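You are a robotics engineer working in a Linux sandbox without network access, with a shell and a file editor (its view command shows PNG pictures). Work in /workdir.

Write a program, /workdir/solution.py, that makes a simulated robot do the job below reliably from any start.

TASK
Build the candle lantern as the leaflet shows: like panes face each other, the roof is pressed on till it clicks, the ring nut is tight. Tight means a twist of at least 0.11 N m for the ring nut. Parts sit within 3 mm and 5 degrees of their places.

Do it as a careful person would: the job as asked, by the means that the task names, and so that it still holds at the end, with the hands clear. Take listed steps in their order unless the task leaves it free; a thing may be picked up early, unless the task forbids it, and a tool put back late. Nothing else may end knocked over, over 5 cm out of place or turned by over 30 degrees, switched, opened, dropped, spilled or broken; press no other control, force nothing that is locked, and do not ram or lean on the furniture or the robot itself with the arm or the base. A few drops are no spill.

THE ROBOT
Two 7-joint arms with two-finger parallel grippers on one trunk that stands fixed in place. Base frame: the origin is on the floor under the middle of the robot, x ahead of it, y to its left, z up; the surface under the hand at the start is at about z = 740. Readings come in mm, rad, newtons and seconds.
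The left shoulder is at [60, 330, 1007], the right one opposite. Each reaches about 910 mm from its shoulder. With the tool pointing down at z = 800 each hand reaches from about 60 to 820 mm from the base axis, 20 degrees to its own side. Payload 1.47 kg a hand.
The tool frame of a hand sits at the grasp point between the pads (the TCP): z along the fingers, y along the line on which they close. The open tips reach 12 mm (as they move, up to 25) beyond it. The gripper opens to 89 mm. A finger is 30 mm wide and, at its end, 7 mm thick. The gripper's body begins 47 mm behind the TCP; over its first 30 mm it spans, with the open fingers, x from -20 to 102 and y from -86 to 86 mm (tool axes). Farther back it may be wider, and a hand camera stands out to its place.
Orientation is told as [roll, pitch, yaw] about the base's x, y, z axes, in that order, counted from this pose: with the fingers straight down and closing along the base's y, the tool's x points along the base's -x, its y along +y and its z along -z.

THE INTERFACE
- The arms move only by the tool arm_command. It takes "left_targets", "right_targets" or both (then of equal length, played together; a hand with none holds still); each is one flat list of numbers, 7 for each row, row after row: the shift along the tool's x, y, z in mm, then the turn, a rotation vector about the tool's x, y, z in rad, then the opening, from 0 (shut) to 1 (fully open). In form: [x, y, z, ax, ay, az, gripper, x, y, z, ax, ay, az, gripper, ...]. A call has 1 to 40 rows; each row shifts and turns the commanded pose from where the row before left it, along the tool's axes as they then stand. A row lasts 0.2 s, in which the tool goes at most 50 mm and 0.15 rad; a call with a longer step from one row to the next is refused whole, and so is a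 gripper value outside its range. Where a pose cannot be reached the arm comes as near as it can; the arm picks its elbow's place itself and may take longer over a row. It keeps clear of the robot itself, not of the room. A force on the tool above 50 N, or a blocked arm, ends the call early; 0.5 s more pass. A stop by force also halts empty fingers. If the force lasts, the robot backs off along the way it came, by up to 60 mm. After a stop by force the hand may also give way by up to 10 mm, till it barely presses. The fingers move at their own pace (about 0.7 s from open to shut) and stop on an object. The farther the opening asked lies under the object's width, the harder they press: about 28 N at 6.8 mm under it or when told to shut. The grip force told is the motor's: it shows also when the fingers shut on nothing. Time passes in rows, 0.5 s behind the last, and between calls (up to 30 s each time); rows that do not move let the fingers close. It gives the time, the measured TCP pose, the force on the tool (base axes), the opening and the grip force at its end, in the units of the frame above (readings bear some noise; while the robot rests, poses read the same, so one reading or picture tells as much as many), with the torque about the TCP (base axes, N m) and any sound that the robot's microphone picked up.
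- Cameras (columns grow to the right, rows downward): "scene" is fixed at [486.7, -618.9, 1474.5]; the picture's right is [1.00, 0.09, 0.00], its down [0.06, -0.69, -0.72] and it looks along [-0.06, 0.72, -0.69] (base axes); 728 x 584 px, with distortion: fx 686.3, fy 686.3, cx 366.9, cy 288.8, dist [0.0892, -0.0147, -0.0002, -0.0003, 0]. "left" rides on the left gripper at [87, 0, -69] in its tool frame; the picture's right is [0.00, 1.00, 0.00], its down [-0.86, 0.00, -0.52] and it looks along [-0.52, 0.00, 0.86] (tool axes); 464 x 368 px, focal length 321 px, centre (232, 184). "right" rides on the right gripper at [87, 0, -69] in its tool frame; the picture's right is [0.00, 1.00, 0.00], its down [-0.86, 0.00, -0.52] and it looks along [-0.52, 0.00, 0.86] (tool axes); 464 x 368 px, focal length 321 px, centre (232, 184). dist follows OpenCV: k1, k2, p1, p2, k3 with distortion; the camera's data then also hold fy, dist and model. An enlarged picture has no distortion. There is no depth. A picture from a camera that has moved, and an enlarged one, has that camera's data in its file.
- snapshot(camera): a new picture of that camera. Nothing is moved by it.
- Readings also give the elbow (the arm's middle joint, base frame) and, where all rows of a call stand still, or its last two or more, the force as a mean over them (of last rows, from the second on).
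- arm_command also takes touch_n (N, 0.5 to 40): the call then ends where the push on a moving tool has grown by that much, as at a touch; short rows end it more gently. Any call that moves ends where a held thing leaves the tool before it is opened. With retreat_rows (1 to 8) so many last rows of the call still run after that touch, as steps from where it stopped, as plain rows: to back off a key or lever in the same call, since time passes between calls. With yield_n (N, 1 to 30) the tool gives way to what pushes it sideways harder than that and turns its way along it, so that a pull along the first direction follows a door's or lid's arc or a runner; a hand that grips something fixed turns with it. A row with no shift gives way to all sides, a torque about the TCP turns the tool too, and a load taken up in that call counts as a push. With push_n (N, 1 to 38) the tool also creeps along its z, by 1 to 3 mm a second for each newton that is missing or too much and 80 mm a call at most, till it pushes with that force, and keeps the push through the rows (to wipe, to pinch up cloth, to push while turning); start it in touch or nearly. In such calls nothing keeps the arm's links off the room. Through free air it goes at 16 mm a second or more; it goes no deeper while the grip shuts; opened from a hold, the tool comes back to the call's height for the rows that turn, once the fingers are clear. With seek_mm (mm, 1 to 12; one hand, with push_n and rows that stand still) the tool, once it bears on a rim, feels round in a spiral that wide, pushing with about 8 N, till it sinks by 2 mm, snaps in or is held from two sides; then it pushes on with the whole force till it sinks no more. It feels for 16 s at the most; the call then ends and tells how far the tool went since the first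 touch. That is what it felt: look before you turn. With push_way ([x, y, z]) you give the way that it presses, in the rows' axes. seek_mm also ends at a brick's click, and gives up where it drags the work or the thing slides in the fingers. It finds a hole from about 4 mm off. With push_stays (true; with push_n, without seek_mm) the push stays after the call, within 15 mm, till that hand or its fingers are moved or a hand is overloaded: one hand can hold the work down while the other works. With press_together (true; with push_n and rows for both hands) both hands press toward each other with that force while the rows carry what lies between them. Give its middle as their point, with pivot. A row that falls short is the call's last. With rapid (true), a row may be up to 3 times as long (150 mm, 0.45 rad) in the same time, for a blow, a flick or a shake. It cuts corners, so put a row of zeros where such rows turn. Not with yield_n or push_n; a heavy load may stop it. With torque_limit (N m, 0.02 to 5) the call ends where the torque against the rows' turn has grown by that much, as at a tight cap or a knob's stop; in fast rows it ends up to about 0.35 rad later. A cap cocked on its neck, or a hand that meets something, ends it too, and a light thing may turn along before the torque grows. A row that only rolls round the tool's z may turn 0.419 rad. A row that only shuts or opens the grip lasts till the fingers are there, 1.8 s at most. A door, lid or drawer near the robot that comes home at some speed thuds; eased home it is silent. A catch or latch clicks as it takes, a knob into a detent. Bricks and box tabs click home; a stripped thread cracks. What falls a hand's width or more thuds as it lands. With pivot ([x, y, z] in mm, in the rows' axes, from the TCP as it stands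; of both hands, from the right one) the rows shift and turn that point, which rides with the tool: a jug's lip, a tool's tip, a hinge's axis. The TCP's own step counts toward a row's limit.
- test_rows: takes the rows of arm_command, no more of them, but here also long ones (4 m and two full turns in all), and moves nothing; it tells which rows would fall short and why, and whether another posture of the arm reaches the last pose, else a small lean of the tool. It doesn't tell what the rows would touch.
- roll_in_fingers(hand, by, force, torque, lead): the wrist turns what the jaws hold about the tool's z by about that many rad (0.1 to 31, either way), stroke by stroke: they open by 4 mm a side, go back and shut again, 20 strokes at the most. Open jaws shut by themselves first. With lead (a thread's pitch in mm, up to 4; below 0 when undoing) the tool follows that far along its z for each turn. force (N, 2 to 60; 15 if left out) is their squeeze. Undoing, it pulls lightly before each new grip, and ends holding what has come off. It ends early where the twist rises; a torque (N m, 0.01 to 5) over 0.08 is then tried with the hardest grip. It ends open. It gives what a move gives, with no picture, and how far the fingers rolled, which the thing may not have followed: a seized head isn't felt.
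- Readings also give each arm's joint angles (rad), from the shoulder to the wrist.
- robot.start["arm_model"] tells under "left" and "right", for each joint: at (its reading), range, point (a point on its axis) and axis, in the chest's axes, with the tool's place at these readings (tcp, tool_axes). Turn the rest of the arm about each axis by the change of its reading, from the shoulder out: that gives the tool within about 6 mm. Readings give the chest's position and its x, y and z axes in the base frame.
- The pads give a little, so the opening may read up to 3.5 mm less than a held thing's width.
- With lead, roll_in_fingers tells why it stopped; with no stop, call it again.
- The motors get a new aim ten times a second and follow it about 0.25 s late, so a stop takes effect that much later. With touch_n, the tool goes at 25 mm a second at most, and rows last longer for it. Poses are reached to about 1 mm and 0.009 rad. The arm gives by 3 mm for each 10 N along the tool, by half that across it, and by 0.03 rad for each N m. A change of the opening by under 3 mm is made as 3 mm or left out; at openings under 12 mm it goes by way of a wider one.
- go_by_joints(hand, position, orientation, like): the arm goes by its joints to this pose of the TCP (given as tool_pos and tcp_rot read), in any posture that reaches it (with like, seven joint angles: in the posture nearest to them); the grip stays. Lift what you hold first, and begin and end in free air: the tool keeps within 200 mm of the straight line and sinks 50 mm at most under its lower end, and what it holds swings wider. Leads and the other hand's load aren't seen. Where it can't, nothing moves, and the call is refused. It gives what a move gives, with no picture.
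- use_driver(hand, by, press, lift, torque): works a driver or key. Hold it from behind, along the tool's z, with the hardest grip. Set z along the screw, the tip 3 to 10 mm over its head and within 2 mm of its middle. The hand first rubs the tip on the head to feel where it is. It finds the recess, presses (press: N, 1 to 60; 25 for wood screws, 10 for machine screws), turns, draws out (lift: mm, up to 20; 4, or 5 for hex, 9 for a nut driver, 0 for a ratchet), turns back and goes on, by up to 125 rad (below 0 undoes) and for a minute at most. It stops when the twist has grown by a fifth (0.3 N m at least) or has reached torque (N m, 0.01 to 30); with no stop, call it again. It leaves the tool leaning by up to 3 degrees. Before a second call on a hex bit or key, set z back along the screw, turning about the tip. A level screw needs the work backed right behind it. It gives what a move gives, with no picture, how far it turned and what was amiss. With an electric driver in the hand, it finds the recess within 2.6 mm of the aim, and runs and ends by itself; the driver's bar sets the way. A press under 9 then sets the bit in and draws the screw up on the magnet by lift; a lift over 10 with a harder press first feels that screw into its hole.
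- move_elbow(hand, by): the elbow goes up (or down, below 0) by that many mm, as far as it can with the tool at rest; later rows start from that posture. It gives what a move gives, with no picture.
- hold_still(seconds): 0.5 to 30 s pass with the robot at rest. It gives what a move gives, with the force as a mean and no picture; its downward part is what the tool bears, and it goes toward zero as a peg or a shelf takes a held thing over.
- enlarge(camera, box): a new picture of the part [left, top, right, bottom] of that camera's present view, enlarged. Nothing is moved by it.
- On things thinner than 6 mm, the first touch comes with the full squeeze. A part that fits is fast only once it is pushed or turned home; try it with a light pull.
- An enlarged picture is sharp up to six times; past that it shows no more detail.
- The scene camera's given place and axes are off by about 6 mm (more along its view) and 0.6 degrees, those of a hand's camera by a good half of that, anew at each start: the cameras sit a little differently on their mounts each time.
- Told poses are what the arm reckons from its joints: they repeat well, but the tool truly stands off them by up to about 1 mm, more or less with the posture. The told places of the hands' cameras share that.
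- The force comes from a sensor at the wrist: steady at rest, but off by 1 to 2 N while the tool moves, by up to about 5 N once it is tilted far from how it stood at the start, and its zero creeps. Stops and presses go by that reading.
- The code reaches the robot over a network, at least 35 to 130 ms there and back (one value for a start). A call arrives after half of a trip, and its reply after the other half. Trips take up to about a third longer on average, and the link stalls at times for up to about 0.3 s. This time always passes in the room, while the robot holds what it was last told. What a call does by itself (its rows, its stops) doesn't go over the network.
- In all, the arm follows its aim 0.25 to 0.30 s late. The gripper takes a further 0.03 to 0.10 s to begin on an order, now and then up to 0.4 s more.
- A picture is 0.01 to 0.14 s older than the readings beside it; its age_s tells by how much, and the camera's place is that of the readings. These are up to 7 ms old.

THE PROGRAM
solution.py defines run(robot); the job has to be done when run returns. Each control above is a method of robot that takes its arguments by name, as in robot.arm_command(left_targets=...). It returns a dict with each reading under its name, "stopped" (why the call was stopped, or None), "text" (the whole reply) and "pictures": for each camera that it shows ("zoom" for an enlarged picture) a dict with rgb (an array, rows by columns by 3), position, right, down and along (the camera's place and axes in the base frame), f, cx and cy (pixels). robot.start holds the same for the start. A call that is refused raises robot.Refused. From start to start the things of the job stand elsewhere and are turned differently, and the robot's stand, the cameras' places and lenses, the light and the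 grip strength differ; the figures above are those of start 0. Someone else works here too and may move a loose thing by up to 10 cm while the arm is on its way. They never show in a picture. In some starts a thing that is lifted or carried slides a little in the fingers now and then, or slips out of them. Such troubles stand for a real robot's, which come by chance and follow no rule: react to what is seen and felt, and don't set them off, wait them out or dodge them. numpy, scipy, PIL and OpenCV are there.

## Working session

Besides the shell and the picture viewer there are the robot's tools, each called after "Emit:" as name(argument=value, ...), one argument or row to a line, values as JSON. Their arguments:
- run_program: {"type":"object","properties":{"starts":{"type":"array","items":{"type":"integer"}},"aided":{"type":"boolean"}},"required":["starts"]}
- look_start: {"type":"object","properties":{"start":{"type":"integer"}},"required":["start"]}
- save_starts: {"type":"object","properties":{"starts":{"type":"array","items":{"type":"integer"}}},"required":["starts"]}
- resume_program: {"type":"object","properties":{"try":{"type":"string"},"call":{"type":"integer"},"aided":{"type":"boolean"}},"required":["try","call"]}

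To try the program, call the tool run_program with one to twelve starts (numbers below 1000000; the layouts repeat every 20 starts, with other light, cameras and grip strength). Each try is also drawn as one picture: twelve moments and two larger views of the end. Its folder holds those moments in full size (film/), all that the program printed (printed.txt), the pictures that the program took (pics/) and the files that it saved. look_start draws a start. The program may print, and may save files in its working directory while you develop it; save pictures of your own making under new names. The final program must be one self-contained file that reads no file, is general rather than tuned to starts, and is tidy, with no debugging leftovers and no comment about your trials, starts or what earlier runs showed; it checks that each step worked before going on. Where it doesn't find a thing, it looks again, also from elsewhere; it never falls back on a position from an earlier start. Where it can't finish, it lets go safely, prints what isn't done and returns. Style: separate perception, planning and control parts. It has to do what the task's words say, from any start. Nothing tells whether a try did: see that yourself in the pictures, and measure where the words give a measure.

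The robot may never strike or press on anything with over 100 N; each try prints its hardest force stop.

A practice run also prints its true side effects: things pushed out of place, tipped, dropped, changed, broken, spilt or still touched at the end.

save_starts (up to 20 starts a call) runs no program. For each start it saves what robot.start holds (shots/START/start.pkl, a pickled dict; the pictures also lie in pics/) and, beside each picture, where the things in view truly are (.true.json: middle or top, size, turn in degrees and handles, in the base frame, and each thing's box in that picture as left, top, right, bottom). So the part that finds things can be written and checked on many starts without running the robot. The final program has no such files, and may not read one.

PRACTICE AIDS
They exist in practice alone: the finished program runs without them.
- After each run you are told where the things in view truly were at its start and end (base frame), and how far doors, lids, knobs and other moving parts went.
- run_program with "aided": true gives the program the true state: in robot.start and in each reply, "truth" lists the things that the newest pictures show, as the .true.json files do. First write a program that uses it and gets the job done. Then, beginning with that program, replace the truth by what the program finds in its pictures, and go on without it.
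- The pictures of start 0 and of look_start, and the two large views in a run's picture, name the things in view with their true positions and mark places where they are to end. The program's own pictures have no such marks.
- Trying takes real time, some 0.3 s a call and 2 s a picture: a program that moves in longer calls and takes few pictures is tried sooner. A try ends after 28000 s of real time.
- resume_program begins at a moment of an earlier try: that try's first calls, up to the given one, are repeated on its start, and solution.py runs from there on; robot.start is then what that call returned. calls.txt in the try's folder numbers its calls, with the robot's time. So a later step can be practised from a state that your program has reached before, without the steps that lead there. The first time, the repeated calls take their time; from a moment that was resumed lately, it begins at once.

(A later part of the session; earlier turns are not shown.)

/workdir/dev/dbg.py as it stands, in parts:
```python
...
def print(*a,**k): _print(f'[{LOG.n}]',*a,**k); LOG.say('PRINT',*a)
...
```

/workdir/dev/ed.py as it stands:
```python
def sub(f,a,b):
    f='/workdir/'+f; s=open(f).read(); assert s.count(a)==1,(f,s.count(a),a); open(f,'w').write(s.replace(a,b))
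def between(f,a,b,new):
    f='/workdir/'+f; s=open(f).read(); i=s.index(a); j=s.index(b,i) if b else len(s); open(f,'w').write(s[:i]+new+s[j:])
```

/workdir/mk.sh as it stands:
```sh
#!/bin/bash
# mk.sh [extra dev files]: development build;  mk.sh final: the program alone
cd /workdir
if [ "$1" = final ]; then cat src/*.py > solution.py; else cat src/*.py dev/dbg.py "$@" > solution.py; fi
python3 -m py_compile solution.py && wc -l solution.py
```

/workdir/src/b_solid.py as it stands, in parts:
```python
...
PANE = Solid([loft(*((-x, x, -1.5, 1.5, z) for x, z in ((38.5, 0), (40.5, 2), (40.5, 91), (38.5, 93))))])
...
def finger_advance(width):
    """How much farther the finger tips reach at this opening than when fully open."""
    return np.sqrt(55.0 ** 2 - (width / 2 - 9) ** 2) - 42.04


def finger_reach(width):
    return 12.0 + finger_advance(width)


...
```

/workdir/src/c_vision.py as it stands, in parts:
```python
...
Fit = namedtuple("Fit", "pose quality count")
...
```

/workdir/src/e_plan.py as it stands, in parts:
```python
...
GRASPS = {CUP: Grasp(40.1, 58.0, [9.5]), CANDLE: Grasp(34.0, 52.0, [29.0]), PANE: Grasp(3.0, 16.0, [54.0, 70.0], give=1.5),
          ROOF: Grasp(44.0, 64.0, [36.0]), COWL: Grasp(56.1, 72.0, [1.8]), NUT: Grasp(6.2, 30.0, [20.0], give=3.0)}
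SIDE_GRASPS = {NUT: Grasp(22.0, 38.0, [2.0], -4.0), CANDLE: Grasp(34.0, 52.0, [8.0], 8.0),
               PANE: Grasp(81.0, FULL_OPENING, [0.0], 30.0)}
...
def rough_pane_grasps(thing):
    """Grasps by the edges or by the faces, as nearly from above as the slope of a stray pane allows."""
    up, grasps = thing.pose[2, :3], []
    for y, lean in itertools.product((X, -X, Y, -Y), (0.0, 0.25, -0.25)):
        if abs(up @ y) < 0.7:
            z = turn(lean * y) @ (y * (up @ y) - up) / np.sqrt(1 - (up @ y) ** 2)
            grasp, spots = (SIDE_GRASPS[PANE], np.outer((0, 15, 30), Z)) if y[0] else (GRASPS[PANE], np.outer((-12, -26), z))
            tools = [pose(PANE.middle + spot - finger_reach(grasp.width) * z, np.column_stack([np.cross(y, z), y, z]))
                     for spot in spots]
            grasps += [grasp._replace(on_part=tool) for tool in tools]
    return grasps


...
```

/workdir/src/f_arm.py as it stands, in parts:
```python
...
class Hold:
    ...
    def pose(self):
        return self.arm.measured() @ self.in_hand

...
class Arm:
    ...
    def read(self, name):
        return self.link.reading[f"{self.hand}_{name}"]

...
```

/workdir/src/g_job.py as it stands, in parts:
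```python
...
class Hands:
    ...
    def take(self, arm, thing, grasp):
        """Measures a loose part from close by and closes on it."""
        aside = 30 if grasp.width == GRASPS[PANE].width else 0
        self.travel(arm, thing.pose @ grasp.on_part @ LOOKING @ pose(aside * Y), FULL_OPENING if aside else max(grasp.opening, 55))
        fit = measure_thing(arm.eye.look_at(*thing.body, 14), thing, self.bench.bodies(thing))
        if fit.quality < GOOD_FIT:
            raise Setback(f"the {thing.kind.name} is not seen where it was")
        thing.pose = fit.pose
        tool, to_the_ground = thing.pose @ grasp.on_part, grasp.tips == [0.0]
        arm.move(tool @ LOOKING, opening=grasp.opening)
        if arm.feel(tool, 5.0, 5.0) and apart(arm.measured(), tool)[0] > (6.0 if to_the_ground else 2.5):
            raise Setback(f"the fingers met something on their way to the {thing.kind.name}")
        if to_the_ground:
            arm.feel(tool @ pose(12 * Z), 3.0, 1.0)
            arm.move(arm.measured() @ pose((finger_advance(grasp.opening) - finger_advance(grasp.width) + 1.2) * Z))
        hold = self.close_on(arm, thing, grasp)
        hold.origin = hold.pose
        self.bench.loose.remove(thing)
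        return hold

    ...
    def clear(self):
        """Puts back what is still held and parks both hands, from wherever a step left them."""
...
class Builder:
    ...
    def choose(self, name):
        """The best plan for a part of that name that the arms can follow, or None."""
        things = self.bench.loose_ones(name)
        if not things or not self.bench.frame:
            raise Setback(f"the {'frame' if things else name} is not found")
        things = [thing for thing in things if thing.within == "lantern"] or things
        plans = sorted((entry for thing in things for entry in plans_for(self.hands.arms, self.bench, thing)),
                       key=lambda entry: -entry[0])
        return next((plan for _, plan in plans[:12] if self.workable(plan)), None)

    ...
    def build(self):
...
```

```bash
cd /workdir && cat src/d_bench.py
```

```text
# ======================================================================================
# Perception: the hands' cameras, and what is known to stand where
# ======================================================================================

FAIR_SCORE = 0.3
GOOD_FIT = 0.55


class Eye:
    """The camera on one hand."""

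    def __init__(self, link, arm):
        self.link, self.arm = link, arm
        self.lens = link.robot.start["pictures"][arm.hand]
        self.mount, self.tint = CAMERA_MOUNT, None

    def shoot(self, box=None):
        if box is None:
            return self.link.call("snapshot", camera=self.arm.hand)["pictures"][self.arm.hand]
        return self.link.call("enlarge", camera=self.arm.hand, box=[int(edge) for edge in box])["pictures"]["zoom"]

    def look(self, box=None):
        shot = self.shoot(box)
        left, _, right = np.linalg.svd(np.column_stack([shot["right"], shot["down"], shot["along"]]))
        tool = pose(self.arm.read("tool_pos"), left @ right @ CAMERA_MOUNT[:3, :3].T)
        if self.tint is None:
            self.tint = commonest_tint(shot["rgb"].astype(np.float32))
        return Picture(shot, tool, self.mount, self.arm.width, self.tint)

    def look_at(self, solid, at, margin):
        """An enlarged picture of a shape with `margin` mm round it."""
        seen = carry(inverse(self.arm.measured() @ self.mount), carry(at, solid.points))
        scales = self.lens["f"] / np.maximum(seen[:, 2:], 20.0)
        pixels = seen[:, :2] * scales + (self.lens["cx"], self.lens["cy"])
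        low = np.clip((pixels - margin * scales).min(0), 0, PICTURE_SIZE)
        high = np.clip((pixels + margin * scales).max(0), 0, PICTURE_SIZE)
        size = PICTURE_SIZE * np.clip(((high - low) / PICTURE_SIZE).max(), 1 / 6, 1)
        corner = np.clip((low + high - size) / 2, 0, PICTURE_SIZE - size)
        return self.look(None if size[0] > 420 else [*corner, *(corner + size)])


class Thing:
    """Something seen on the bench. `within` is "slot" for a pane in the rack, "lantern" for a part that fell into that."""

    def __init__(self, kind, at, within=None):
        self.kind, self.pose, self.within = kind, at, within

    @property
    def body(self):
        return self.kind.solid, self.pose

    @property
    def middle(self):
        return carry(self.pose, self.kind.solid.middle)

    @property
    def lowest(self):
        return carry(self.pose, self.kind.solid.points)[:, 2].min()

    @property
    def lying(self):
        return tilt_of(self.pose) > 0.8


class Bench:
    """The frame with the parts built into it, the loose parts, the rack and the leaflet."""

    def __init__(self):
        self.frame = self.rack = self.leaflet = None
        self.loose = []
        self.built = []
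        self.table = np.zeros((0, 2))

    def wanted(self):
        """Names of the parts still to be built in."""
        return ORDER[len(self.built):]

    def open_seats(self, kind):
        """The poses in the frame in which a part may end. Like panes face each other, unlike ones are neighbours."""
        seats = [upright(0, 0, SEATS[kind.solid].home, yaw) for yaw in QUARTERS]
        if kind.solid is not PANE:
            return seats
        panes = [(other is kind, seat[:2, 3]) for other, seat in self.built if other.solid is PANE]

        def free(groove):
            gaps = [(alike, np.linalg.norm(groove[:2, 3] - place)) for alike, place in panes]
            return all(gap > 80 if alike else 40 < gap < 80 for alike, gap in gaps)

        return [groove for seat in seats for flip in (0, np.pi) if free(groove := seat @ upright(0, PANE_OFFSET, 0, flip))]

    def lantern(self):
        """The frame and its parts as (solid, pose) pairs."""
        if self.frame is None:
            return []
        parts = [(BASE, np.eye(4))] + [(POST, upright(0, 0, 0, yaw)) for yaw in QUARTERS]
        parts += [(kind.solid, seat) for kind, seat in self.built]
        parts += [(STUD, seat) for solid, seat in parts if solid is ROOF]
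        return [(solid, self.frame.pose @ seat) for solid, seat in parts]

    def shell(self):
        """The lantern's dark outer shape as it now is."""
        roof = [carry(seat, piece) for kind, seat in self.built if kind.solid is ROOF for piece in ROOF.pieces]
        return Solid(FRAME.pieces + roof + [loft(square(47, 12), square(47, 104))]) if roof else FRAME

    def surroundings(self, *without):
        """All but the lantern, as (solid, pose) pairs."""
        things = [thing for thing in self.loose + [self.rack] if thing and thing not in without]
        return [thing.body for thing in things] + ([self.leaflet] if self.leaflet else [])

    def bodies(self, *without):
        return self.lantern() + self.surroundings(*without)

    def loose_ones(self, name):
        return [thing for thing in self.loose if thing.kind.name == name]


def in_front_of(picture, body, bodies):
    """Those of the bodies that rise well over the given one's foot and stand no farther from the camera."""
    def distance(solid, at):
        return np.linalg.norm((carry(at, solid.middle) - picture.camera[:3, 3])[:2])

    def height(solid, at, share):
        heights = carry(at, solid.points)[:, 2]
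        return heights.min() + share * np.ptp(heights)

    return [other for other in bodies if distance(*other) < distance(*body) + 5 and height(*other, 1) > height(*body, 0.25)]


def find_things(pictures, kinds, known, fallen):
    """The best places for the kinds such that no two share a place, nor one of the `known` bodies'.

    `fallen` has a (score, thing) pair for a part that may have been dropped, into the lantern or onto any of its sides.
    """
    areas = [search_area(picture) for picture in pictures]

    def overlap(a, b):
        return any(solid.distance(carry(inverse(at) @ other_at, [other.middle]))[0] < 3
                   for (solid, at), (other, other_at) in ((a, b), (b, a)))

    choices = []
    for kind in kinds:
        dropped = [(score, thing) for score, thing in fallen if thing.kind is kind]
        candidates = [(score, thing) for score, thing in dropped if score > FAIR_SCORE]
        for score, at in search(pictures, kind, kind.rests if dropped else kind.rests[:1], areas):
            taken = known + [thing.body for _, thing in candidates]
            if score > FAIR_SCORE and len(candidates) < 3 and not any(overlap((kind.solid, at), body) for body in taken):
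                candidates.append((score, Thing(kind, at)))
        choices.append(candidates + [(0.0, None)])
    things = [thing for candidates in choices for _, thing in candidates if thing]
    clashes = {pair for pair in itertools.combinations(things, 2) if overlap(pair[0].body, pair[1].body)}
    best = max((choice for choice in itertools.product(*choices)
                if clashes.isdisjoint(itertools.combinations([thing for _, thing in choice], 2))),
               key=lambda choice: sum(score for score, _ in choice))
    return {thing.kind.name: thing for _, thing in best if thing}


def fallen_in(pictures, bench, kind):
    """(score, thing) for the place near its seat where a part most likely is, if it has slipped over the lantern."""
    seats = [bench.frame.pose @ seat for seat in bench.open_seats(kind)]
    if kind.solid is PANE:
        found = [(top_edge_support(pictures, kind.colour, at), at) for at in seats]
    else:
        views = [(picture, picture.likeness(kind.colour)) for picture in pictures]
        starts = [seats[0] @ upright(0, 0, 3, yaw) for yaw in np.arange(0, kind.symmetry or 0.1, np.pi / 8)]
        slid = [slide_into_place(*view, kind.solid, at, 15)[1] for view in views for at in starts]
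        found = [(support(views, kind.solid, at), at) for at in starts + slid]
    score, at = max(found, key=lambda entry: entry[0])
    return score, Thing(kind, at, "lantern")


def pane_votes(pictures, kind, bodies):
    """(picture, votes) pairs: for a pane where no known body explains its colour, against one where nothing hides it."""
    views, coloured = [], [(solid, at) for solid, at in bodies if solid not in (BASE, POST)]
    for picture in pictures:
        votes = picture.likeness(kind.colour) * search_area(picture) * (1 - cover(picture, coloured))
        votes -= 0.35 * (1 - cover(picture, bodies))
        views.append((picture, np.pad(votes[1:-1, 1:-1], 1).astype(np.float32)))
    return views


def fit_stray_pane(pictures, kind, guesses, bodies):
    """Fits a pane's outline from rough poses, in which its sides may be mixed up. In the result its top points up."""
    def swung(at, by):
        return at @ pose(PANE.middle, turn(by)) @ pose(-PANE.middle)

    def credit(fit):
        return fit.quality - 0.1 * abs(fit.pose[2, 0]) - max(TABLE - Thing(kind, fit.pose).lowest, 0) / 30

    sightings = [(picture, PANE, cover(picture, in_front_of(picture, (PANE, guesses[0]), bodies))) for picture in pictures]
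    fits = [fit_outlines(sightings, swung(at, angle * Y), kind.colour, (5, 5, 5, 0.15, 0.15, 0.15), 8.0,
                         about=pose(carry(at, PANE.middle)), tolerance=1.0) for at in guesses for angle in QUARTERS[:2]]
    flips = [swung(max(fits, key=credit).pose, np.pi * axis) for axis in (0 * X, X, Y, Z)]
    at = max(flips, key=lambda at: at[2, 1] + at[2, 2])
    slope = np.cross(Y, at[2, :3])
    return swung(at, slope) if at[2, 1] > np.cos(0.07) else at


def sort_out_panes(pictures, bench, kind, fallen):
    """Adds the pane of that kind that has been dropped, if any. One that lies over the rack makes empty slots look full."""
    slotted, count = bench.loose_ones(kind.name), bench.wanted().count(kind.name)
    in_groove = [thing for score, thing in fallen if score > FAIR_SCORE]
    if in_groove and len(slotted) < count:
        bench.loose += in_groove
        return

    def scores(things, views):
        return [pane_scores(views, thing.middle[None], thing.pose[None, :3, :3])[0] for thing in things]

    options, plain = [(0.0, [], [])], pane_votes(pictures, kind, bench.bodies(bench.rack, *slotted))
    for kept in itertools.combinations(slotted, min(count - 1, len(slotted))):
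        doubtful, sure = [thing for thing in slotted if thing not in kept], sum(scores(kept, plain))
        views = pane_votes(pictures, kind, bench.bodies(bench.rack, *doubtful))
        options += [(sure + 1.5 * score, [], []) for score in scores(doubtful, views)]
        hunts = sorted((hunt_pane(views, seed) for seed in range(4)), key=lambda hunt: -hunt[0])
        score, middle = hunts[0][0], carry(hunts[0][1], PANE.middle)
        if score > 0.01 * len(pictures) and all(np.linalg.norm(middle - thing.middle) > 12 for thing in doubtful):
            options.append((sure + score, [at for _, at in hunts], doubtful))
    _, guesses, empty = max(options, key=lambda option: option[0])
    bench.loose = [thing for thing in bench.loose if thing not in empty]
    if guesses:
        bench.loose.append(Thing(kind, fit_stray_pane(pictures, kind, guesses, bench.bodies(bench.rack))))


def rack_moved(pictures, before, now):
    """A pane that lies at the rack's end looks like more rack, so a new place has to be clearly better."""
    views = [(picture, picture.likeness("rack")) for picture in pictures]
    return support(views, RACK, now.pose) > support(views, RACK, before.pose) + 0.05


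def lantern_in_place(pictures, bench, kind):
    """Whether wide pictures show the lantern where it was last measured, with or without that part on it."""
    part = kind.solid, bench.frame.pose @ bench.open_seats(kind)[0]
    sightings = [(picture, bench.shell(), cover(picture, [part])) for picture in pictures]
    fit = fit_outlines(sightings, bench.frame.pose, "dark", (3, 3, 1, 0, 0, 0.05), 4.0, tolerance=1.5)
    return fit.quality > 0.5 and apart(fit.pose, bench.frame.pose)[0] < 6


def read_bench(pictures, bench):
    """Finds everything anew in wide pictures of the table. Tells whether no thing is missing and no pane astray."""
    wanted = bench.wanted()
    due, outside = KINDS[wanted[0]], KINDS["frame"]._replace(solid=bench.shell())
    kinds = [KINDS[name] for name in ["rack"] + wanted if KINDS[name].solid is not PANE]
    standing = bench.frame is not None and lantern_in_place(pictures, bench, due)
    known, fallen = ([(outside.solid, bench.frame.pose)], [fallen_in(pictures, bench, due)]) if standing else ([], [])
    found = find_things(pictures, kinds if standing else kinds + [outside], known, fallen)
    frame, rack = found.pop("frame", None), found.pop("rack", None)
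    if frame:
        change = 0.0 if bench.frame is None else yaw_of(bench.frame.pose) - yaw_of(frame.pose)
        bench.frame = Thing(KINDS["frame"], frame.pose @ upright(0, 0, 0, change - wrap(change, np.pi / 2)))
    if not (rack and bench.rack) or rack_moved(pictures, bench.rack, rack):
        bench.rack = rack
    bench.leaflet = bench.leaflet or find_leaflet(pictures)
    panes = panes_in_rack(pictures, bench.rack.pose) if rack else []
    bench.loose = list(found.values()) + [Thing(KINDS[f"{colour} pane"], at, "slot") for colour, at in panes]
    if due.solid is PANE:
        sort_out_panes(pictures, bench, due, fallen)
    things = [thing for thing in bench.loose + [bench.frame, bench.rack] if thing]
    bench.table = np.vstack([bench.table] + [carry(thing.pose, thing.kind.solid.points)[:, :2] for thing in things])
    names = [thing.kind.name for thing in bench.loose if thing.kind.solid is not PANE or thing.within == "slot"]
    return bool((standing or frame) and rack) and sorted(names) == sorted(wanted)


def measure_thing(picture, thing, others):
    """Fits a part in a close picture of the place where it is expected."""
    solid, colour = thing.kind.solid, thing.kind.colour
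    if solid is PANE and thing.within == "lantern":
        return Fit(thing.pose, top_edge_support([picture], colour, thing.pose), 1)
    score, slid = slide_into_place(picture, picture.likeness(colour), solid, thing.pose, 9)
    in_rack = thing.within == "slot"
    if score < 0.25 and (in_rack or solid is not PANE):
        return Fit(thing.pose, 0.0, 0)

    def fit(at, spread):
        in_slot = [(Solid([block(-44, 44, -4, 4, -2, 20)]), at)] if in_rack else []
        sighting = picture, solid, cover(picture, in_front_of(picture, thing.body, others) + in_slot)
        return fit_outlines([sighting], at, colour, spread, 3.0, about=upright(*carry(at, solid.middle), yaw_of(at)))

    spread = (5, 5, 3 if thing.within == "lantern" else 0.7, 0, 0, 0.15 if thing.kind.symmetry or thing.lying else 0)
    fits = [fit(slid, spread), fit(thing.pose, spread)]
    if in_rack and max(fit.quality for fit in fits) < 0.85:
        fits += [fit(thing.pose @ stand, (3, 3, 1, 0.02, 0.02, 0.02)) for stand in ASKEW]
    return max(fits, key=lambda fit: fit.quality)


def measure_dropped(eye, thing, others):
    """Fits a part that may rest on any side, seen from above. The ends of a lying candle differ only by the wick."""
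    kind, picture = thing.kind, eye.look_at(*thing.body, 35)
    likeness, patch = picture.likeness(kind.colour), picture.silhouette(*thing.body)
    starts = [Thing(kind, at) for rest in kind.rests for at in poses_on_patch(picture, likeness, patch, kind, rest)]
    fit = max((measure_thing(picture, start, others) for start in starts), key=lambda fit: fit.quality)
    thing = Thing(kind, fit.pose)
    if not thing.lying or kind.solid is not CANDLE:
        return fit
    picture = eye.look_at(*thing.body, 13)
    fit = measure_thing(picture, thing, others)

    def wick(at):
        middle, left, right = (picture.sample(picture.rgb, carry(at, [(x, 0, z) for z in range(58, 63)])) for x in (0, -3, 3))
        return np.abs(middle - left).sum() + np.abs(middle - right).sum()

    return fit._replace(pose=max(fit.pose, turned(fit.pose, carry(fit.pose, CANDLE.middle), np.pi), key=wick))


def measure_pane_in_hand(eye, kind, in_hand):
    """A held pane is seen edge-on, as a stripe. A longer one has slid down, a shorter one sits farther from the camera."""
    heights = np.arange(-45, 30, 0.5)
    lines = [np.column_stack([np.full(len(heights), -40.5), np.full(len(heights), y), heights]) for y in (0, -5, 5)]
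    picture = eye.look_at(Solid(lines), eye.arm.measured() @ in_hand, 4)
    contrast = picture.contrast(kind.colour)
    middle, left, right = (picture.sample(contrast, carry(picture.tool @ in_hand, line)) for line in lines)
    stripe = ramp(middle - np.maximum(np.minimum(left, right), 0), 0.1, 0.3)
    end = max(range(16, len(heights) - 24), key=lambda end: np.sum(stripe[end:] - 0.5))
    score, longer = stripe[end:end + 24].mean() - stripe[:end].mean(), 3.0 - heights[end]
    return Fit(shifted(in_hand, longer * (Z if longer > 2.5 else 0.3 * X if longer < -3.5 else 0)), score, len(heights))


def measure_in_hand(eye, kind, in_hand):
    """Fits a held part, which may have slid or turned between the pads. The pose is in the tool frame."""
    if kind.solid is PANE and tilt_of(in_hand) > 2.5:
        return measure_pane_in_hand(eye, kind, in_hand)
    picture = eye.look_at(kind.solid, eye.arm.measured() @ in_hand, 14)
    spread = (1, 0.1, 3, 0, 0.02, 0.05 if kind.solid is ROOF else 0)

    def fit(down, tilt):
        start = picture.tool @ pose(down * Z, turn(tilt * Y)) @ in_hand
        return fit_outlines([(picture, kind.solid, picture.hidden)], start, kind.colour, spread, 3.0, about=picture.tool)

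    best = fit(0, 0)
    if best.quality < 0.75:
        best = max([best] + [fit(down, tilt) for down in range(0, 21, 5) for tilt in (-0.07, 0, 0.07)],
                   key=lambda fit: fit.quality)
    return best._replace(pose=inverse(picture.tool) @ best.pose)


def measure_lantern(eye, bench, held, reach):
    """Fits the outline of the frame, and of the roof once that is on, past the `held` bodies."""
    frame, solid = bench.frame.pose, bench.shell()
    picture = eye.look_at(solid, frame, 10 + reach)
    parts = [(kind.solid, frame @ seat) for kind, seat in bench.built if kind.solid not in (PANE, ROOF)]
    hidden = cover(picture, held + parts + in_front_of(picture, bench.frame.body, bench.surroundings()))
    return fit_outlines([(picture, solid, hidden)], frame, "dark", (reach, reach, 0.7, 0, 0, reach / 50), reach)


def measure_stud(eye, bench):
    """Places the lantern by the roof's stud, seen from nearly straight above, where its height hardly matters."""
    kind, seat = bench.built[-1]
    frame = bench.frame.pose
    stud = Solid([lathe((3, 156 if kind.solid is ROOF else 168), (3, 175.2), (2.3, 176), sides=20)])
    picture = eye.look_at(stud, frame, 12 if kind.solid is ROOF else 30)
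    if kind.solid is ROOF:
        _, frame = slide_into_place(picture, picture.likeness("brass"), stud, frame, 9)
        return fit_outlines([(picture, stud, picture.hidden)], frame, "brass", (3, 3, 0, 0, 0, 0), 1.5)
    _, cowl = slide_into_place(picture, picture.likeness(kind.colour), COWL, frame @ seat, 9)
    rough = fit_outlines([(picture, COWL, picture.hidden)], cowl, kind.colour, (3, 3, 1.5, 0, 0, 0), 3.0)
    under_cowl = rough.pose @ inverse(seat)
    fine = fit_outlines([(picture, stud, picture.hidden)], under_cowl, "brass", (0.8, 0.8, 0, 0, 0, 0), 1.2)
    found = fine.pose if fine.quality > GOOD_FIT else under_cowl
    return rough._replace(pose=shifted(frame, (found - frame)[:3, 3] * (1, 1, 0)))
```

```bash
cd /workdir && cat src/f_arm.py
```

```text
# ======================================================================================
# Control: the arms
# ======================================================================================

class Setback(Exception):
    """A step did not work out; the message says what was seen or felt."""


class Link:
    """The line to the robot; keeps the newest readings and the sounds heard."""

    def __init__(self, robot):
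        self.robot = robot
        self.reading = robot.start
        self.sounds = []

    def call(self, control, **arguments):
        try:
            reply = getattr(self.robot, control)(**arguments)
        except self.robot.Refused as refusal:
            raise Setback(f"the robot refused {control}: {refusal}") from refusal
        if "left_tool_pos" in reply:
            self.reading = reply
        self.sounds += [reply["heard"]] if reply.get("heard") else []
        return reply


class Hold:
    """A part in a hand: its pose in the tool frame, and the pose in which this hand found it on the table."""

    def __init__(self, arm, kind, grasp, in_hand):
        self.arm, self.kind, self.grasp = arm, kind, grasp
        self.in_hand = between_pads(kind, in_hand)
        self.origin = None

    @property
    def pose(self):
        return self.arm.measured() @ self.in_hand

    @property
    def firm(self):
        """Whether the fingers stand as wide as the part is."""
        return -self.grasp.give < self.arm.width - self.grasp.width < 2

    def tool_for(self, at):
        return at @ inverse(self.in_hand)

    def measure(self):
        fit = measure_in_hand(self.arm.eye, self.kind, self.in_hand)
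        if fit.quality > 0.4:
            self.in_hand = fit.pose


class Arm:
    """Moves one hand through poses. The robot's rows are relative, so the commanded pose is kept here."""
    REACH = 728.0
    WRIST = np.array([0.0, 0.0, -300.0])
    STIFFNESS = np.array([4.0, 4.0, 2.2])

    def __init__(self, link, hand):
        self.link, self.hand = link, hand
        self.side = 1 if hand == "left" else -1
        self.shoulder = np.add(link.reading["chest position"], link.reading["arm_model"][hand]["point"][0])
        self.aim = self.measured()
        self.heading = heading_and_lean(self.aim)[0]
        self.opening = FULL_OPENING
        self.hold = None
        self.eye = Eye(link, self)
        self.tare()

    # ---- readings

    def read(self, name):
        return self.link.reading[f"{self.hand}_{name}"]

    def measured(self):
        return pose(self.read("tool_pos"), Rotation.from_euler("xyz", self.read("tcp_rot")).as_matrix() @ TOOL_DOWN)

    @property
    def width(self):
        return self.read("grip_width")

    def tare(self):
        self.unloaded = np.r_[self.read("contact_force"), self.read("ft_torque")]

    def load(self):
        """Force and torque on the tool beyond those in free air."""
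        return np.r_[self.read("contact_force"), self.read("ft_torque")] - self.unloaded

    # ---- what the arm can do

    def bearing(self, tool):
        """The direction from the shoulder to the wrist, seen from above."""
        offset = carry(tool, self.WRIST) - self.shoulder
        return np.arctan2(offset[1], offset[0])

    def stretch(self, tool):
        """Distance from the shoulder to the wrist."""
        return np.linalg.norm(carry(tool, self.WRIST) - self.shoulder)

    def wrist_turn(self, tool):
        """How far the wrist is wound up from its stop at this pose, roughly."""
        return 2.7 + wrap(self.side * (heading_and_lean(tool)[0] - self.bearing(tool)) - 2.7)

    def arc(self, goal):
        """About where a move by the joints leads: the wrist goes round the shoulder, and the hand swings on it."""
        def polar(tool, heading):
            x, y, z = carry(tool, self.WRIST) - self.shoulder
            return np.hypot(x, y), np.arctan2(y, x), z, heading, *heading_and_lean(tool)[1]

        ends = polar(self.aim, self.heading), polar(goal, self.bearing(goal) + self.side * self.wrist_turn(goal))
        return [tool_pose(self.shoulder + turn(bearing * Z) @ (radius, 0, z), heading, lean) @ pose(-self.WRIST)
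                for radius, bearing, z, heading, *lean in np.linspace(*ends, 24)]

    def trace(self, goals, step, swing):
        """Poses along straight moves through the goals, turning the way round that spares the wrist its stop."""
        poses, heading = [self.aim], self.heading
        for goal in goals:
            start, lean = poses[-1][:3, 3], heading_and_lean(poses[-1])[1]
            way, leaning = goal[:3, 3] - start, heading_and_lean(goal)[1] - lean
            turning = self.bearing(goal) + self.side * self.wrist_turn(goal) - heading
            if abs(wrap(turning)) < 0.3 and np.linalg.norm(way[:2]) < 100:
                turning = wrap(turning)
            count = int(np.ceil(max(np.linalg.norm(way) / step, (abs(turning) + np.linalg.norm(leaning)) / swing, 1e-3)))
            poses += [tool_pose(start + share * way, heading + share * turning, lean + share * leaning)
                      for share in np.arange(1, count + 1) / count]
            heading += turning
        return poses[1:]

    def rows(self, poses):
        """Rows through the poses, rounded as the robot rounds them, and the poses that these lead to."""
        targets, reached = [], [self.aim]
        for goal in poses:
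            change = inverse(reached[-1]) @ goal
            shift, swing = change[:3, 3].round(1), turn_vector(change).round(4)
            targets += [*shift.tolist(), *swing.tolist(), min(1.0, self.opening / FULL_OPENING)]
            reached.append(reached[-1] @ pose(shift, turn(swing)))
        return {f"{self.hand}_targets": targets}, reached[1:]

    def can_reach(self, goal):
        targets, _ = self.rows(self.trace([goal], 250.0, 0.8))
        text = self.link.call("test_rows", **targets)["text"]
        return "fall short" not in text or "another posture of the arm reaches" in text

    # ---- moving

    def retarget(self, aim):
        self.aim = aim
        self.heading += wrap(heading_and_lean(aim)[0] - self.heading)

    def play(self, poses, **options):
        """Goes through poses, one a row. Returns why that ended early, or None."""
        for first in range(0, len(poses), 40):
            targets, rows = self.rows(poses[first:first + 40])
            reply = self.link.call("arm_command", **targets, **options)
            reason = reply["stopped"] or ("the arm fell short" if "short by" in reply["text"] else None)
            if reason:
                here = self.measured()
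                rows = rows[:1 + int(np.argmin([sum(np.multiply(apart(row, here), (1, 50))) for row in rows]))] + [here]
            for row in rows:
                self.retarget(row)
            if reason:
                return self.heed(reason)
        return None

    @staticmethod
    def heed(reason):
        if "left the tool" in reason:
            raise Setback("the part slipped out of the fingers")
        return reason

    def arrive(self, reason):
        """Ends a move through free air, for which any reason to stop is a setback."""
        if reason:
            raise Setback(f"the {self.hand} hand was stopped on its way ({self.heed(reason)})")
        self.tare()
        distance, angle = apart(self.aim, self.measured())
        if distance > 1.5 or angle > 0.015:
            self.retarget(self.measured())

    def move(self, *goals, step=45.0, swing=0.14, opening=None):
        """Moves through free air."""
        if opening is not None:
            self.opening = opening
        self.arrive(self.play(self.trace(goals, step, swing) + [goals[-1]]))

    def pinpoint(self, goal, point, tolerance):
        """Brings a point of the tool over its place in the goal.

        The arm steps by whole millimetres from where it stands, so it comes in anew till it happens to end close.
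        """
        self.move(goal, step=20.0)
        for attempt in range(5):
            error = carry(self.measured(), point) - carry(goal, point)
            if np.linalg.norm(error[:2]) < tolerance + 0.06 * attempt:
                break
            self.retarget(shifted(self.aim, 0.5 * error))
            self.move(shifted(goal, turn(2.4 * attempt * Z) @ (4.5, 0, 3.5)), goal)

    def feel(self, goal, force, step):
        """Moves toward a pose till the push has grown by `force`. Tells whether something was met."""
        start, way = self.aim, goal[:3, 3] - self.aim[:3, 3]
        reason = self.play(self.trace([goal], step, 0.05), touch_n=force)
        if reason and "row's line" in reason:
            self.retarget(shifted(start, way * (way @ (self.aim - start)[:3, 3]) / (way @ way + 1e-9)))
        return reason is not None

    def press(self, force, until=lambda: False):
        """Bears down, a little more at a time, till the push is `force` or `until` holds."""
        for _ in range(25):
            missing = force - self.load()[2]
            if missing < 0.5 or until():
                break
            deeper = shifted(self.aim, -np.clip(missing / self.STIFFNESS[2], 1.0, 3.0) * Z)
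            self.play(self.trace([deeper], 1.5, 0.05) + [deeper])

    def relax(self, force=2.5):
        """Gives way till the hand bears on nothing with more than that force."""
        for _ in range(5):
            if np.linalg.norm(self.load()[:3]) < force:
                break
            easier = shifted(self.aim, self.load()[:3] / self.STIFFNESS)
            self.play(self.trace([easier], 5.0, 0.05) + [easier])
        self.retarget(self.measured())

    def held_down(self):
        """Pulls up lightly, and tells whether that is resisted."""
        start = self.measured()[2, 3]
        for _ in range(10):
            if self.load()[2] < -2.2 or self.measured()[2, 3] > start + 3.5:
                break
            self.play([shifted(self.aim, 1.5 * Z)] * 2)
        return self.load()[2] < -2.2

    def seek(self, force):
        """Feels round in a spiral for the hole or peg that the held part has missed."""
        self.play([self.aim] * 5, push_n=force, seek_mm=5.0)
        self.retarget(self.measured())
        self.relax()

    def spin(self, angle, axis, swing, pitch=0.0, **options):
        """Turns clockwise about the vertical through `axis`, sinking by `pitch` mm a turn. Tells whether it was stopped."""
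        angles = np.linspace(0, angle, 1 + int(np.ceil(abs(angle) / swing)))[1:]
        poses = [shifted(turned(self.aim, axis, -a), -pitch * a / (2 * np.pi) * Z) for a in angles]
        return self.play(poses + poses[-1:], **options) is not None

    def grip(self, opening):
        self.opening = opening
        self.play([self.aim] * 2)

    def swing(self, goal):
        """Goes to a pose by the joints, into a posture with the elbow up. Long straight moves would let it drift outward."""
        orientation = Rotation.from_matrix(goal[:3, :3] @ TOOL_DOWN).as_euler("xyz")
        like = [-self.side * self.bearing(goal), 0.0, 0.0, 2.0, 0.0, 1.2, self.wrist_turn(goal) - np.pi]
        try:
            reply = self.link.call("go_by_joints", hand=self.hand, position=goal[:3, 3].tolist(),
                                   orientation=orientation.tolist(), like=[float(angle) for angle in like])
        except Setback:
            return self.move(goal, step=30.0)
        self.heading = self.bearing(self.measured()) + self.side * (self.read("joint angles")[6] + np.pi)
        self.retarget(self.measured() if reply["stopped"] else goal)
        self.arrive(reply["stopped"])
```

```bash
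cd /workdir && cp -r src old/src_h && cat > /tmp/ed1.py <<'EOF'
exec(open('/workdir/dev/ed.py').read())
sub('src/d_bench.py', '''    in_rack = thing.within == "slot"
    if score < 0.25 and (in_rack or solid is not PANE):
        return Fit(thing.pose, 0.0, 0)
''', '''    if score < 0.25 and solid is not PANE:
        return Fit(thing.pose, 0.0, 0)
    in_rack = thing.within == "slot"
''')
sub('src/g_job.py', '''        things = [thing for thing in things if thing.within == "lantern"] or things
''', '''        things = [thing for thing in things if thing.within != "slot"] or things
''')
sub('src/e_plan.py', '''            grasp, spots = (SIDE_GRASPS[PANE], np.outer((0, 15, 30), Z)) if y[0] else (GRASPS[PANE], np.outer((-12, -26), z))
            tools = [pose(PANE.middle + spot - finger_reach(grasp.width) * z, np.column_stack([np.cross(y, z), y, z]))
                     for spot in spots]
            grasps += [grasp._replace(on_part=tool) for tool in tools]
''', '''            axes, grasp = np.column_stack([np.cross(y, z), y, z]), (SIDE_GRASPS if y[0] else GRASPS)[PANE]
            spots = np.outer((0, 15, 30), Z) if y[0] else [axes @ (x, 0, -deep) for x in (0, -30, 30) for deep in (12, 26)]
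            grasps += [grasp._replace(on_part=pose(PANE.middle + spot - finger_reach(grasp.width) * z, axes)) for spot in spots]
''')
EOF
python3 /tmp/ed1.py && cat dev/ed.py && sed -n 1,200p dev/dbg.py
```

```text
def sub(f,a,b):
    f='/workdir/'+f; s=open(f).read(); assert s.count(a)==1,(f,s.count(a),a); open(f,'w').write(s.replace(a,b))
def between(f,a,b,new):
    f='/workdir/'+f; s=open(f).read(); i=s.index(a); j=s.index(b,i) if b else len(s); open(f,'w').write(s[:i]+new+s[j:])
import pickle as _pk, time as _time, sys as _sys
class Dbg:
    """development only: logs every call"""
    def __init__(s,r):
        s.r=r; s.start=r.start; s.Refused=r.Refused; s.f=open('log.txt','w'); s.n=0; s.last=r.start; s.arms=[]; s.truth=None
        _pk.dump({k:v for k,v in r.start.items() if k!='pictures'},open('start.pkl','wb'))
        global LOG; LOG=s
    def say(s,*a): s.f.write('      # '+' '.join(str(x) for x in a)+'\n'); s.f.flush()
    def __getattr__(s,name):
        if name.startswith('_') or name in('k',): raise AttributeError(name)
        def f(**k):
            try: r=getattr(s.r,name)(**k)
            except s.Refused as e: s.say('REFUSED',name,str(e)[:200]); raise
            s.n+=1
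            hs=[h for h in('left','right') if h+'_targets' in k or k.get('hand')==h]
            opt={a:b for a,b in k.items() if not a.endswith('_targets') and name!='go_by_joints'}
            if 'left_tool_pos' in r: s.last=r
            known=('stopped','text','t','truth','pictures','chest position','chest axes')
            extra={a:b for a,b in r.items() if a not in known and not a.startswith(('left_','right_','stopped in')) and 'allow' not in a and 'cx and cy' not in a and a!='taken'}
            line=f"{s.n} {r.get('t','')} {name} {opt if opt else ''}"
            for h in hs:
                line+=f" {h[0].upper()}x{len(k.get(h+'_targets',[]))//7}"
                if h+'_tool_pos' in r: line+=f" {r[h+'_tool_pos']} {r[h+'_tcp_rot']} F{r[h+'_contact_force']} T{r[h+'_ft_torque']} w{r[h+'_grip_width']}/{r[h+'_finger_force']} q{[round(v,1) for v in r[h+'_joint angles'][::2]]}"
            for h,sg in(('left',1),('right',-1)):
                if h in hs and h+'_elbow' in r and sg*r[h+'_elbow'][1]>480: line+=f' ELBOW {r[h+"_elbow"][1]}'
            if r.get('stopped'): line+=f" STOP {r['stopped'].replace('the force on the tool changed by as much as was asked','touch').split('; the commanded')[0]}"
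            if extra: line+=f" {extra}"
            s.f.write(line+'\n'); s.f.flush()
            if name in('snapshot','enlarge'):
                s.truth=r.get('truth')
                _pk.dump(dict(reading={a:b for a,b in s.last.items() if a not in('pictures','text','truth','arm_model')},truth=r.get('truth'),args=k,pic={a:b for a,b in list(r['pictures'].values())[0].items() if a!='rgb'}),open(f'p{s.n:03d}.pkl','wb'))
            return r
        return f
np.set_printoptions(precision=2,suppress=True,linewidth=200)
_run=run; _fit=fit_outlines
def _overlay(p,so,at0,at,hid):
    im=(255*(np.clip(p.rgb,0,255)/255)**.7).astype(np.uint8).copy()
    im[hid>0]=(im[hid>0]*.75+np.array([0,0,50])).astype(np.uint8)
    for a,c in ((at0,(255,0,255)),(at,(0,255,255))):
        for q in outline(p,so,a,hid)[1]: cv2.circle(im,(int(q[0]*16),int(q[1]*16)),8 if a is at0 else 12,c,-1,cv2.LINE_AA,4)
    return im
def fit_outlines(sightings,at,colour,spread,reach,about=None,tolerance=0.35):
    f=_fit(sightings,at,colour,spread,reach,about,tolerance)
    if sightings[0][0].tint is not None:
        fr=_sys._getframe(1); who=fr.f_code.co_name
        if who=='fit': who='measure_in_hand' if 'down' in fr.f_locals else 'measure_thing'
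        ab=pose(at[:3,3]) if about is None else about; d=inverse(ab)@f.pose@inverse(at)@ab
        LOG.say(f'fit {who} {colour} q{f.quality:.2f} n{f.count} d{d[:3,3]} r{np.degrees(turn_vector(d))} at{f.pose[:3,3]} yaw{np.degrees(yaw_of(f.pose)):.1f}')
        im=np.hstack([_overlay(p,so,at,f.pose,h) for p,so,h in sightings[:4]])
        cv2.putText(im,f'{LOG.n} {who[8:]} q{f.quality:.2f}',(4,16),0,.55,(255,255,0),1,cv2.LINE_AA); LOG.k=LOG.__dict__.get('k',0)+1
        cv2.imwrite(f'fit_{LOG.n:04d}_{LOG.k:03d}.jpg',im[:,:,::-1],[1,85])
    return f
def _wrap(cls,name,after=None,before=None):
    old=getattr(cls,name)
    def new(*a,**k):
        if before: before(*a,**k)
        r=old(*a,**k)
        if after: after(r,*a,**k)
        return r
    setattr(cls,name,new)
def _true(kind,near):
    key={'orange pane':'orange','green pane':'green'}.get(kind.name,kind.name)
    T=[t for t in LOG.truth or [] if key in t['name']]
    return min(T,key=lambda t:np.linalg.norm(t['centre']-near)) if T else None
def _measured(r,h):
    nom=h.__dict__.setdefault('first',h._before); tool=h.arm.measured(); mid=h.kind.solid.middle
    s=f'HELD {h.kind.name} est d{(carry(h.in_hand,mid)-carry(nom,mid)).round(1)} r{np.degrees(turn_vector(h.in_hand[:3,:3]@nom[:3,:3].T)).round(1)}'
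    t=_true(h.kind,carry(h.pose,mid))
    if t: s+=f" | true d{(carry(inverse(tool),t['centre'])-carry(nom,mid)).round(1)} tilt {t['tilt']} yaw {np.degrees(wrap(np.radians(t['yaw'])-yaw_of(tool@nom),np.pi/2)):.0f}"
    LOG.say(s)
_wrap(Hold,'measure',_measured,lambda h:setattr(h,'_before',h.in_hand.copy()))
def _state(b):
    return dict(n=LOG.n,frame=b.bench.frame and b.bench.frame.pose,rack=b.bench.rack and b.bench.rack.pose,leaflet=b.bench.leaflet and (b.bench.leaflet[0].pieces,b.bench.leaflet[1]),loose=[(t.kind.name,t.pose) for t in b.bench.loose],
        built=[(k.name,s) for k,s in b.bench.built],table=b.bench.table,arms=[dict(aim=a.aim,heading=a.heading,opening=a.opening,mount=a.eye.mount,tint=a.eye.tint,lens={k:v for k,v in a.eye.lens.items() if k!='rgb'}) for a in b.hands.arms])
def _fetching(b,name):
    LOG.say('=====',name,'cpu',round(_time.process_time())); _pk.dump(_state(b),open(f'state{LOG.n:04d}.pk','wb'))
_wrap(Builder,'fetch',None,_fetching)
def _chosen(r,b,things):
    if r is None: return LOG.say('PLAN none')
    a=r.picker; g=r.thing.pose@r.grasp.on_part; p=b.bench.frame.pose@r.seat@inverse(pose_in_hand(r.thing.kind))
    LOG.say(f'PLAN {r.thing.kind.name} {a.hand}>{r.builder.hand} wound {a.wrist_turn(g):.1f}/{r.builder.wrist_turn(p):.1f} room {r.room:.0f}/{room_for(p,GRASPS[r.thing.kind.solid].opening,b.bench.surroundings(r.thing)):.0f}')
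_wrap(Builder,'choose',_chosen)
for _n in('lower','settle','click_home','catch_thread'):
    _wrap(Builder,_n,(lambda n:lambda r,b,h,*a:LOG.say(f'STEP {n} {h.kind.name} {r} excess {b.excess(h):.1f} xy {(inverse(b.bench.frame.pose@a[0])@h.pose)[:2,3].round(1) if n=="lower" else ""} load {h.arm.load()}'))(_n))
_wrap(Builder,'tighten',lambda r,b,*a:LOG.say('STEP tighten',round(r,2)))
_wrap(Arm,'seek',lambda r,a,f:LOG.say('STEP seek'))
_wrap(Hands,'survey',lambda r,h:LOG.say('SURVEY',h.bench.frame and h.bench.frame.middle.round(0),bool(h.bench.rack),bool(h.bench.leaflet),[(t.kind.name+{'lantern':'!','slot':'',None:'?'*('pane' in t.kind.name)}[t.within]+'_'*int(t.lying),*t.middle.round(0).astype(int).tolist()) for t in h.bench.loose]))
_print=print
def print(*a,**k): _print(f'[{LOG.n}]',*a,**k); LOG.say('PRINT',*a)
def run(robot):
    import traceback
    try: _run(Dbg(robot))
    except Exception:
        t=traceback.format_exc(); open('error.txt','w').write(t); t=t.strip().split('\n'); m=[l.strip()[-40:] for l in t if l.startswith('  File')][-3:]; print(m,t[-1][-150:])
        for h in HANDS+('scene',): LOG.snapshot(camera=h)
```

```bash
cd /workdir && cat > /tmp/ed2.py <<'EOF'
exec(open('/workdir/dev/ed.py').read())
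sub('src/g_job.py', "finger_advance(grasp.width) + 1.2) * Z", "finger_advance(grasp.width) + 1.0) * Z")
between('src/g_job.py', '''

def run(robot):''', None, '''
    def withdraw(self):
        """Leaves the hands empty and clear of the work."""
        for _ in range(self.TRIES):
            try:
                return self.hands.clear()
            except Setback as setback:
                print(f"Clearing the hands again, as {setback}.")


def run(robot):
    builder = Builder(robot)
    try:
        builder.build()
    except Setback as setback:
        print(f"Stopped, as {setback}.")
    builder.withdraw()
    wanted = builder.bench.wanted()
    print(f"Not done: {', '.join(wanted)}." if wanted else "The lantern is built.")
''')
EOF
python3 /tmp/ed2.py && tail -45 src/g_job.py && ./mk.sh && (time python3 dev/p1.py | tail -8) 2>&1 | tail -14
```

```text
            if self.lower(hold, seat) and finish(hold, attempt > 0):
                self.bench.built.append((hold.kind, seat))
                self.hands.let_go(hold.arm)
                return
            hold.arm.relax()
        raise Setback(f"the {hold.kind.name} does not go home")

    # ---- the whole job

    def build(self):
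        for arm in self.hands.arms:
            self.hands.get_ready(arm)
        setbacks, surveyed = [], False
        while self.bench.wanted():
            try:
                if not surveyed:
                    self.hands.clear()
                    self.hands.survey()
                    surveyed = True
                self.set_in(*self.fetch(self.bench.wanted()[0]))
            except Setback as setback:
                setbacks.append(len(self.bench.built))
                if setbacks.count(setbacks[-1]) == self.SETBACKS:
                    raise
                print(f"Looking again, as {setback}.")
                surveyed = False

    def withdraw(self):
        """Leaves the hands empty and clear of the work."""
        for _ in range(self.TRIES):
            try:
                return self.hands.clear()
            except Setback as setback:
                print(f"Clearing the hands again, as {setback}.")


def run(robot):
    builder = Builder(robot)
    try:
        builder.build()
    except Setback as setback:
        print(f"Stopped, as {setback}.")
    builder.withdraw()
    wanted = builder.bench.wanted()
    print(f"Not done: {', '.join(wanted)}." if wanted else "The lantern is built.")
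2031 solution.py
12 l3>2:26/22 l1>2:55/39 l3>2:8/41 l3>2:8/45 l3>0:8/60 l0>0:3/41^ RELAY l1>2:44/60 r1>5:60/60
13 l1>1:60/25 l1>1:60/27 l0>2:8/60 l0>2:8/59 l0>1:8/41 l0>1:36/60 r2>0:60/60 r1>2:22/60 r5>5:60/60
14 l1>1:20/54 l2>1:23/60 l3>1:8/45 l3>1:8/59 l0>2:8/60 l0>2:36/60 r1>1:60/60 l1>1:7/60 l4>1:-8/60 [right w45.0 lean 0.00 room 16 to [ 337. -141.]]
15 l1>2:37/40 l3>2:7/43 l3>2:8/51 l3>2:8/60 l0>0:8/57 l0>0:9/41^ l2>2:38/60 l1>2:60/60 l2>1:60/60
16 r1>0:51/20 l1>1:9/22 l0>3:8/60 l0>2:8/50 l1>1:8/40 l0>1:36/60 r1>2:48/60 r1>2:32/60 l2>1:60/60
17 l0>1:17/31 l1>1:31/34 l3>1:8/60 l3>1:8/17 l0>3:8/60 l0>3:15/41^ r1>2:60/60 r1>2:60/60 l2>1:-6/60 [left w45.0 lean -0.33 room 19 to [340.   6.]]
18 l1>1:31/60 l0>1:27/60 l0>1:8/60 l3>1:36/60 l0>3:8/60 l0>2:36/60 r0>1:60/60 l2>1:15/60 r1>5:-1/60 [left w43.0 lean -0.00 room 15 to [321. 163.]]
19 l1>1:26/60 r1>0:60/60 l0>1:8/60 r1>0:8/60 r1>2:8/36 r1>2:36/60 r2>0:60/60 r2>2:27/60 l1>1:-19/60 [right w34.0 lean -0.33 room 28 to [259.   9.]]

real	0m15.054s
user	0m15.147s
sys	0m0.058s
```

```bash
cd /workdir && cat src/b_solid.py
```

```text
# ======================================================================================
# Shapes: every part is a union of convex pieces, with its foot at z = 0
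# ======================================================================================

class Solid:
    def __init__(self, pieces):
        self.pieces = [np.asarray(piece, float) for piece in pieces]
        self.points = np.vstack(self.pieces)
        ends = np.cumsum([len(piece) for piece in self.pieces])
        self.spans = list(zip(np.r_[0, ends[:-1]], ends))
        self.middle = (self.points.min(0) + self.points.max(0)) / 2

    @cached_property
    def faces(self):
        return np.unique(ConvexHull(self.points).equations.round(4), axis=0)

    def distance(self, points):
        """Lower bound of each point's distance from the solid's hull; negative inside."""
        return (points @ self.faces[:, :3].T + self.faces[:, 3]).max(1)


def loft(*levels):
    """Corners of a stack of rectangles, each given as (x0, x1, y0, y1, z)."""
    return np.array([(x, y, z) for x0, x1, y0, y1, z in levels for x in (x0, x1) for y in (y0, y1)], float)


def block(x0, x1, y0, y1, z0, z1):
    return loft((x0, x1, y0, y1, z0), (x0, x1, y0, y1, z1))


def lathe(*levels, sides=40):
    """Corners of a round body, given as (radius, z) levels."""
    angles = np.arange(sides) * 2 * np.pi / sides
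    return np.array([(r * np.cos(a), r * np.sin(a), z) for r, z in levels for a in angles])


def hoop(radius, thickness, height, segments=20):
    """Convex segments of a ring that stands in the x-z plane."""
    section = lathe((thickness / 2, 0), sides=10) + radius * X
    cuts = [section @ turn(a * Y).T + height * Z for a in np.linspace(0, 2 * np.pi, segments + 1)]
    return [np.vstack(pair) for pair in zip(cuts, cuts[1:])]


def square(half, z):
    return -half, half, -half, half, z


def post_pieces():
    lip = loft((36.2, 41.2, 47.9, 52.2, 12), (36.2, 41.2, 47.9, 52.2, 104.6), (36.2, 41.2, 49.4, 51, 108))
    return [loft((41, 52.2, 41, 52.2, 12), (41, 52.2, 41, 52.2, 104.6), (42.8, 51, 42.8, 51, 108)),
            loft((36.2, 44.2, 36.2, 44.2, 12), (36.2, 44.2, 36.2, 44.2, 104.6), (36.2, 42.7, 36.2, 42.7, 108)),
            lip, lip[:, [1, 0, 2]]]


QUARTERS = np.arange(4) * np.pi / 2
BASE = Solid([loft(square(55, 0), square(55, 11.8))])
POST = Solid(post_pieces())
FRAME = Solid(BASE.pieces + [piece @ turn(yaw * Z).T for yaw in QUARTERS for piece in POST.pieces])
CUP = Solid([lathe((19.2, 0), (20.05, 1), (20.05, 28))])
CANDLE = Solid([lathe((16, 0), (17.03, 1.5), (17.03, 52.4), (15, 54))])
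PANE = Solid([loft(*((-x, x, -1.5, 1.5, z) for x, z in ((38.5, 0), (40.5, 2), (40.5, 91), (38.5, 93))))])
ROOF = Solid([loft(square(55.6, 0), square(55.6, 10.3), square(25, 34.3)), lathe((22, 34.3), (22, 56))])
STUD = Solid([lathe((3, 56), (3, 76), sides=8)])
COWL = Solid([lathe((28.05, 0), (28.05, 9), (5, 12))])
NUT = Solid([lathe((11.02, 0), (11.02, 10.8), (6.7, 13.6))] + hoop(13.05, 6.2, 27.5))
RACK = Solid([block(-52.5, 52.5, -100, 100, 0, 24)])
RACK_SLOTS = (-78, -26, 26, 78)
RACK_FLOOR = 6.0

# How a pane that has slid back down may stand: beside its slot, leaning in it, or cocked with its lower edge on its end.
ASKEW = [stand for side in (1, -1) for stand in (pose((0, side * 6, 18)), pose(axes=turn(side * 0.04 * X)))] + [
    pose(side * (41.5 - 18 / np.tan(angle)) * X, turn(-side * angle * Y)) @ pose(side * 38.5 * X)
    for angle in np.radians([12.5, 14, 16, 18, 21, 24, 28]) for side in (1, -1)]

# `symmetry` is the turn after which the upright part looks the same, 0 for a round one; `rests` are its poses on the
# table, the usual one first.
Kind = namedtuple("Kind", "name solid colour symmetry rests")
ON_FOOT = np.eye(4)
NUT_ON_SIDE = pose((0, 21.2, 13.6), turn(np.radians(105) * X))
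CANDLE_ON_SIDE = pose((0, 27, 17), turn(np.pi / 2 * X))
PANE_FLAT = pose((0, 46.5, 1.5), turn(np.pi / 2 * X))
KINDS = {kind.name: kind for kind in (
    Kind("frame", FRAME, "dark", np.pi / 2, [ON_FOOT]),
    Kind("roof", ROOF, "dark", np.pi / 2, [ON_FOOT]),
    Kind("cup", CUP, "brass", 0, [ON_FOOT]),
    Kind("candle", CANDLE, "pale", 0, [ON_FOOT, CANDLE_ON_SIDE]),
    Kind("cowl", COWL, "copper", 0, [ON_FOOT]),
    Kind("nut", NUT, "brass", np.pi, [NUT_ON_SIDE, ON_FOOT]),
    Kind("rack", RACK, "rack", np.pi, [ON_FOOT]),
    Kind("orange pane", PANE, "orange", np.pi, [PANE_FLAT]),
    Kind("green pane", PANE, "green", np.pi, [PANE_FLAT]))}

ORDER = ["cup", "candle", "orange pane", "orange pane", "green pane", "green pane", "roof", "cowl", "nut"]

# Heights of a part's foot in the frame: when it is home, and where it may first meet something on its way in.
Seat = namedtuple("Seat", "home mouth")
SEATS = {CUP: Seat(6.5, 11.8), CANDLE: Seat(9.0, 34.5), PANE: Seat(11.8, 108.0),
         ROOF: Seat(100.0, 108.0), COWL: Seat(156.0, 176.0), NUT: Seat(168.0, 176.0)}
PANE_OFFSET = 46.05

TABLE = 740.0
FULL_OPENING = 88.9


def finger_advance(width):
    """How much farther the finger tips reach at this opening than when fully open."""
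    return np.sqrt(55.0 ** 2 - (width / 2 - 9) ** 2) - 42.04


def finger_reach(width):
    return 12.0 + finger_advance(width)


def both_fingers(pieces, width):
    pieces = [piece + (0, width / 2, finger_advance(width)) for piece in pieces]
    return pieces + [piece * (1, -1, 1) for piece in pieces]


def finger_plate(half_width, y0, y1, tip, corner):
    outline = [(side * (half_width - corner + corner * np.cos(a)), tip - corner + corner * np.sin(a))
               for side in (1, -1) for a in np.linspace(0, np.pi / 2, 5)]
    return np.array([(x, y, z) for x, z in outline + [(half_width, -25), (-half_width, -25)] for y in (y0, y1)])


def finger_tips(width):
    """The pads and their plates in the tool frame, exact enough to calibrate a camera on."""
    return Solid(both_fingers([finger_plate(14.76, 0.08, 2.5, 10.72, 2.87),
                               finger_plate(16.02, 2.08, 7.03, 11.97, 3.94)], width))


def finger_roots(width):
    """Bounds of the fingers' backs and links in the tool frame."""
    return Solid(both_fingers([block(-17, 17, 5, 14, -27, -4), block(-20, 20, -2, 23, -42, -24),
                               block(-20, 20, 8, 40, -56, -36)], width))
```

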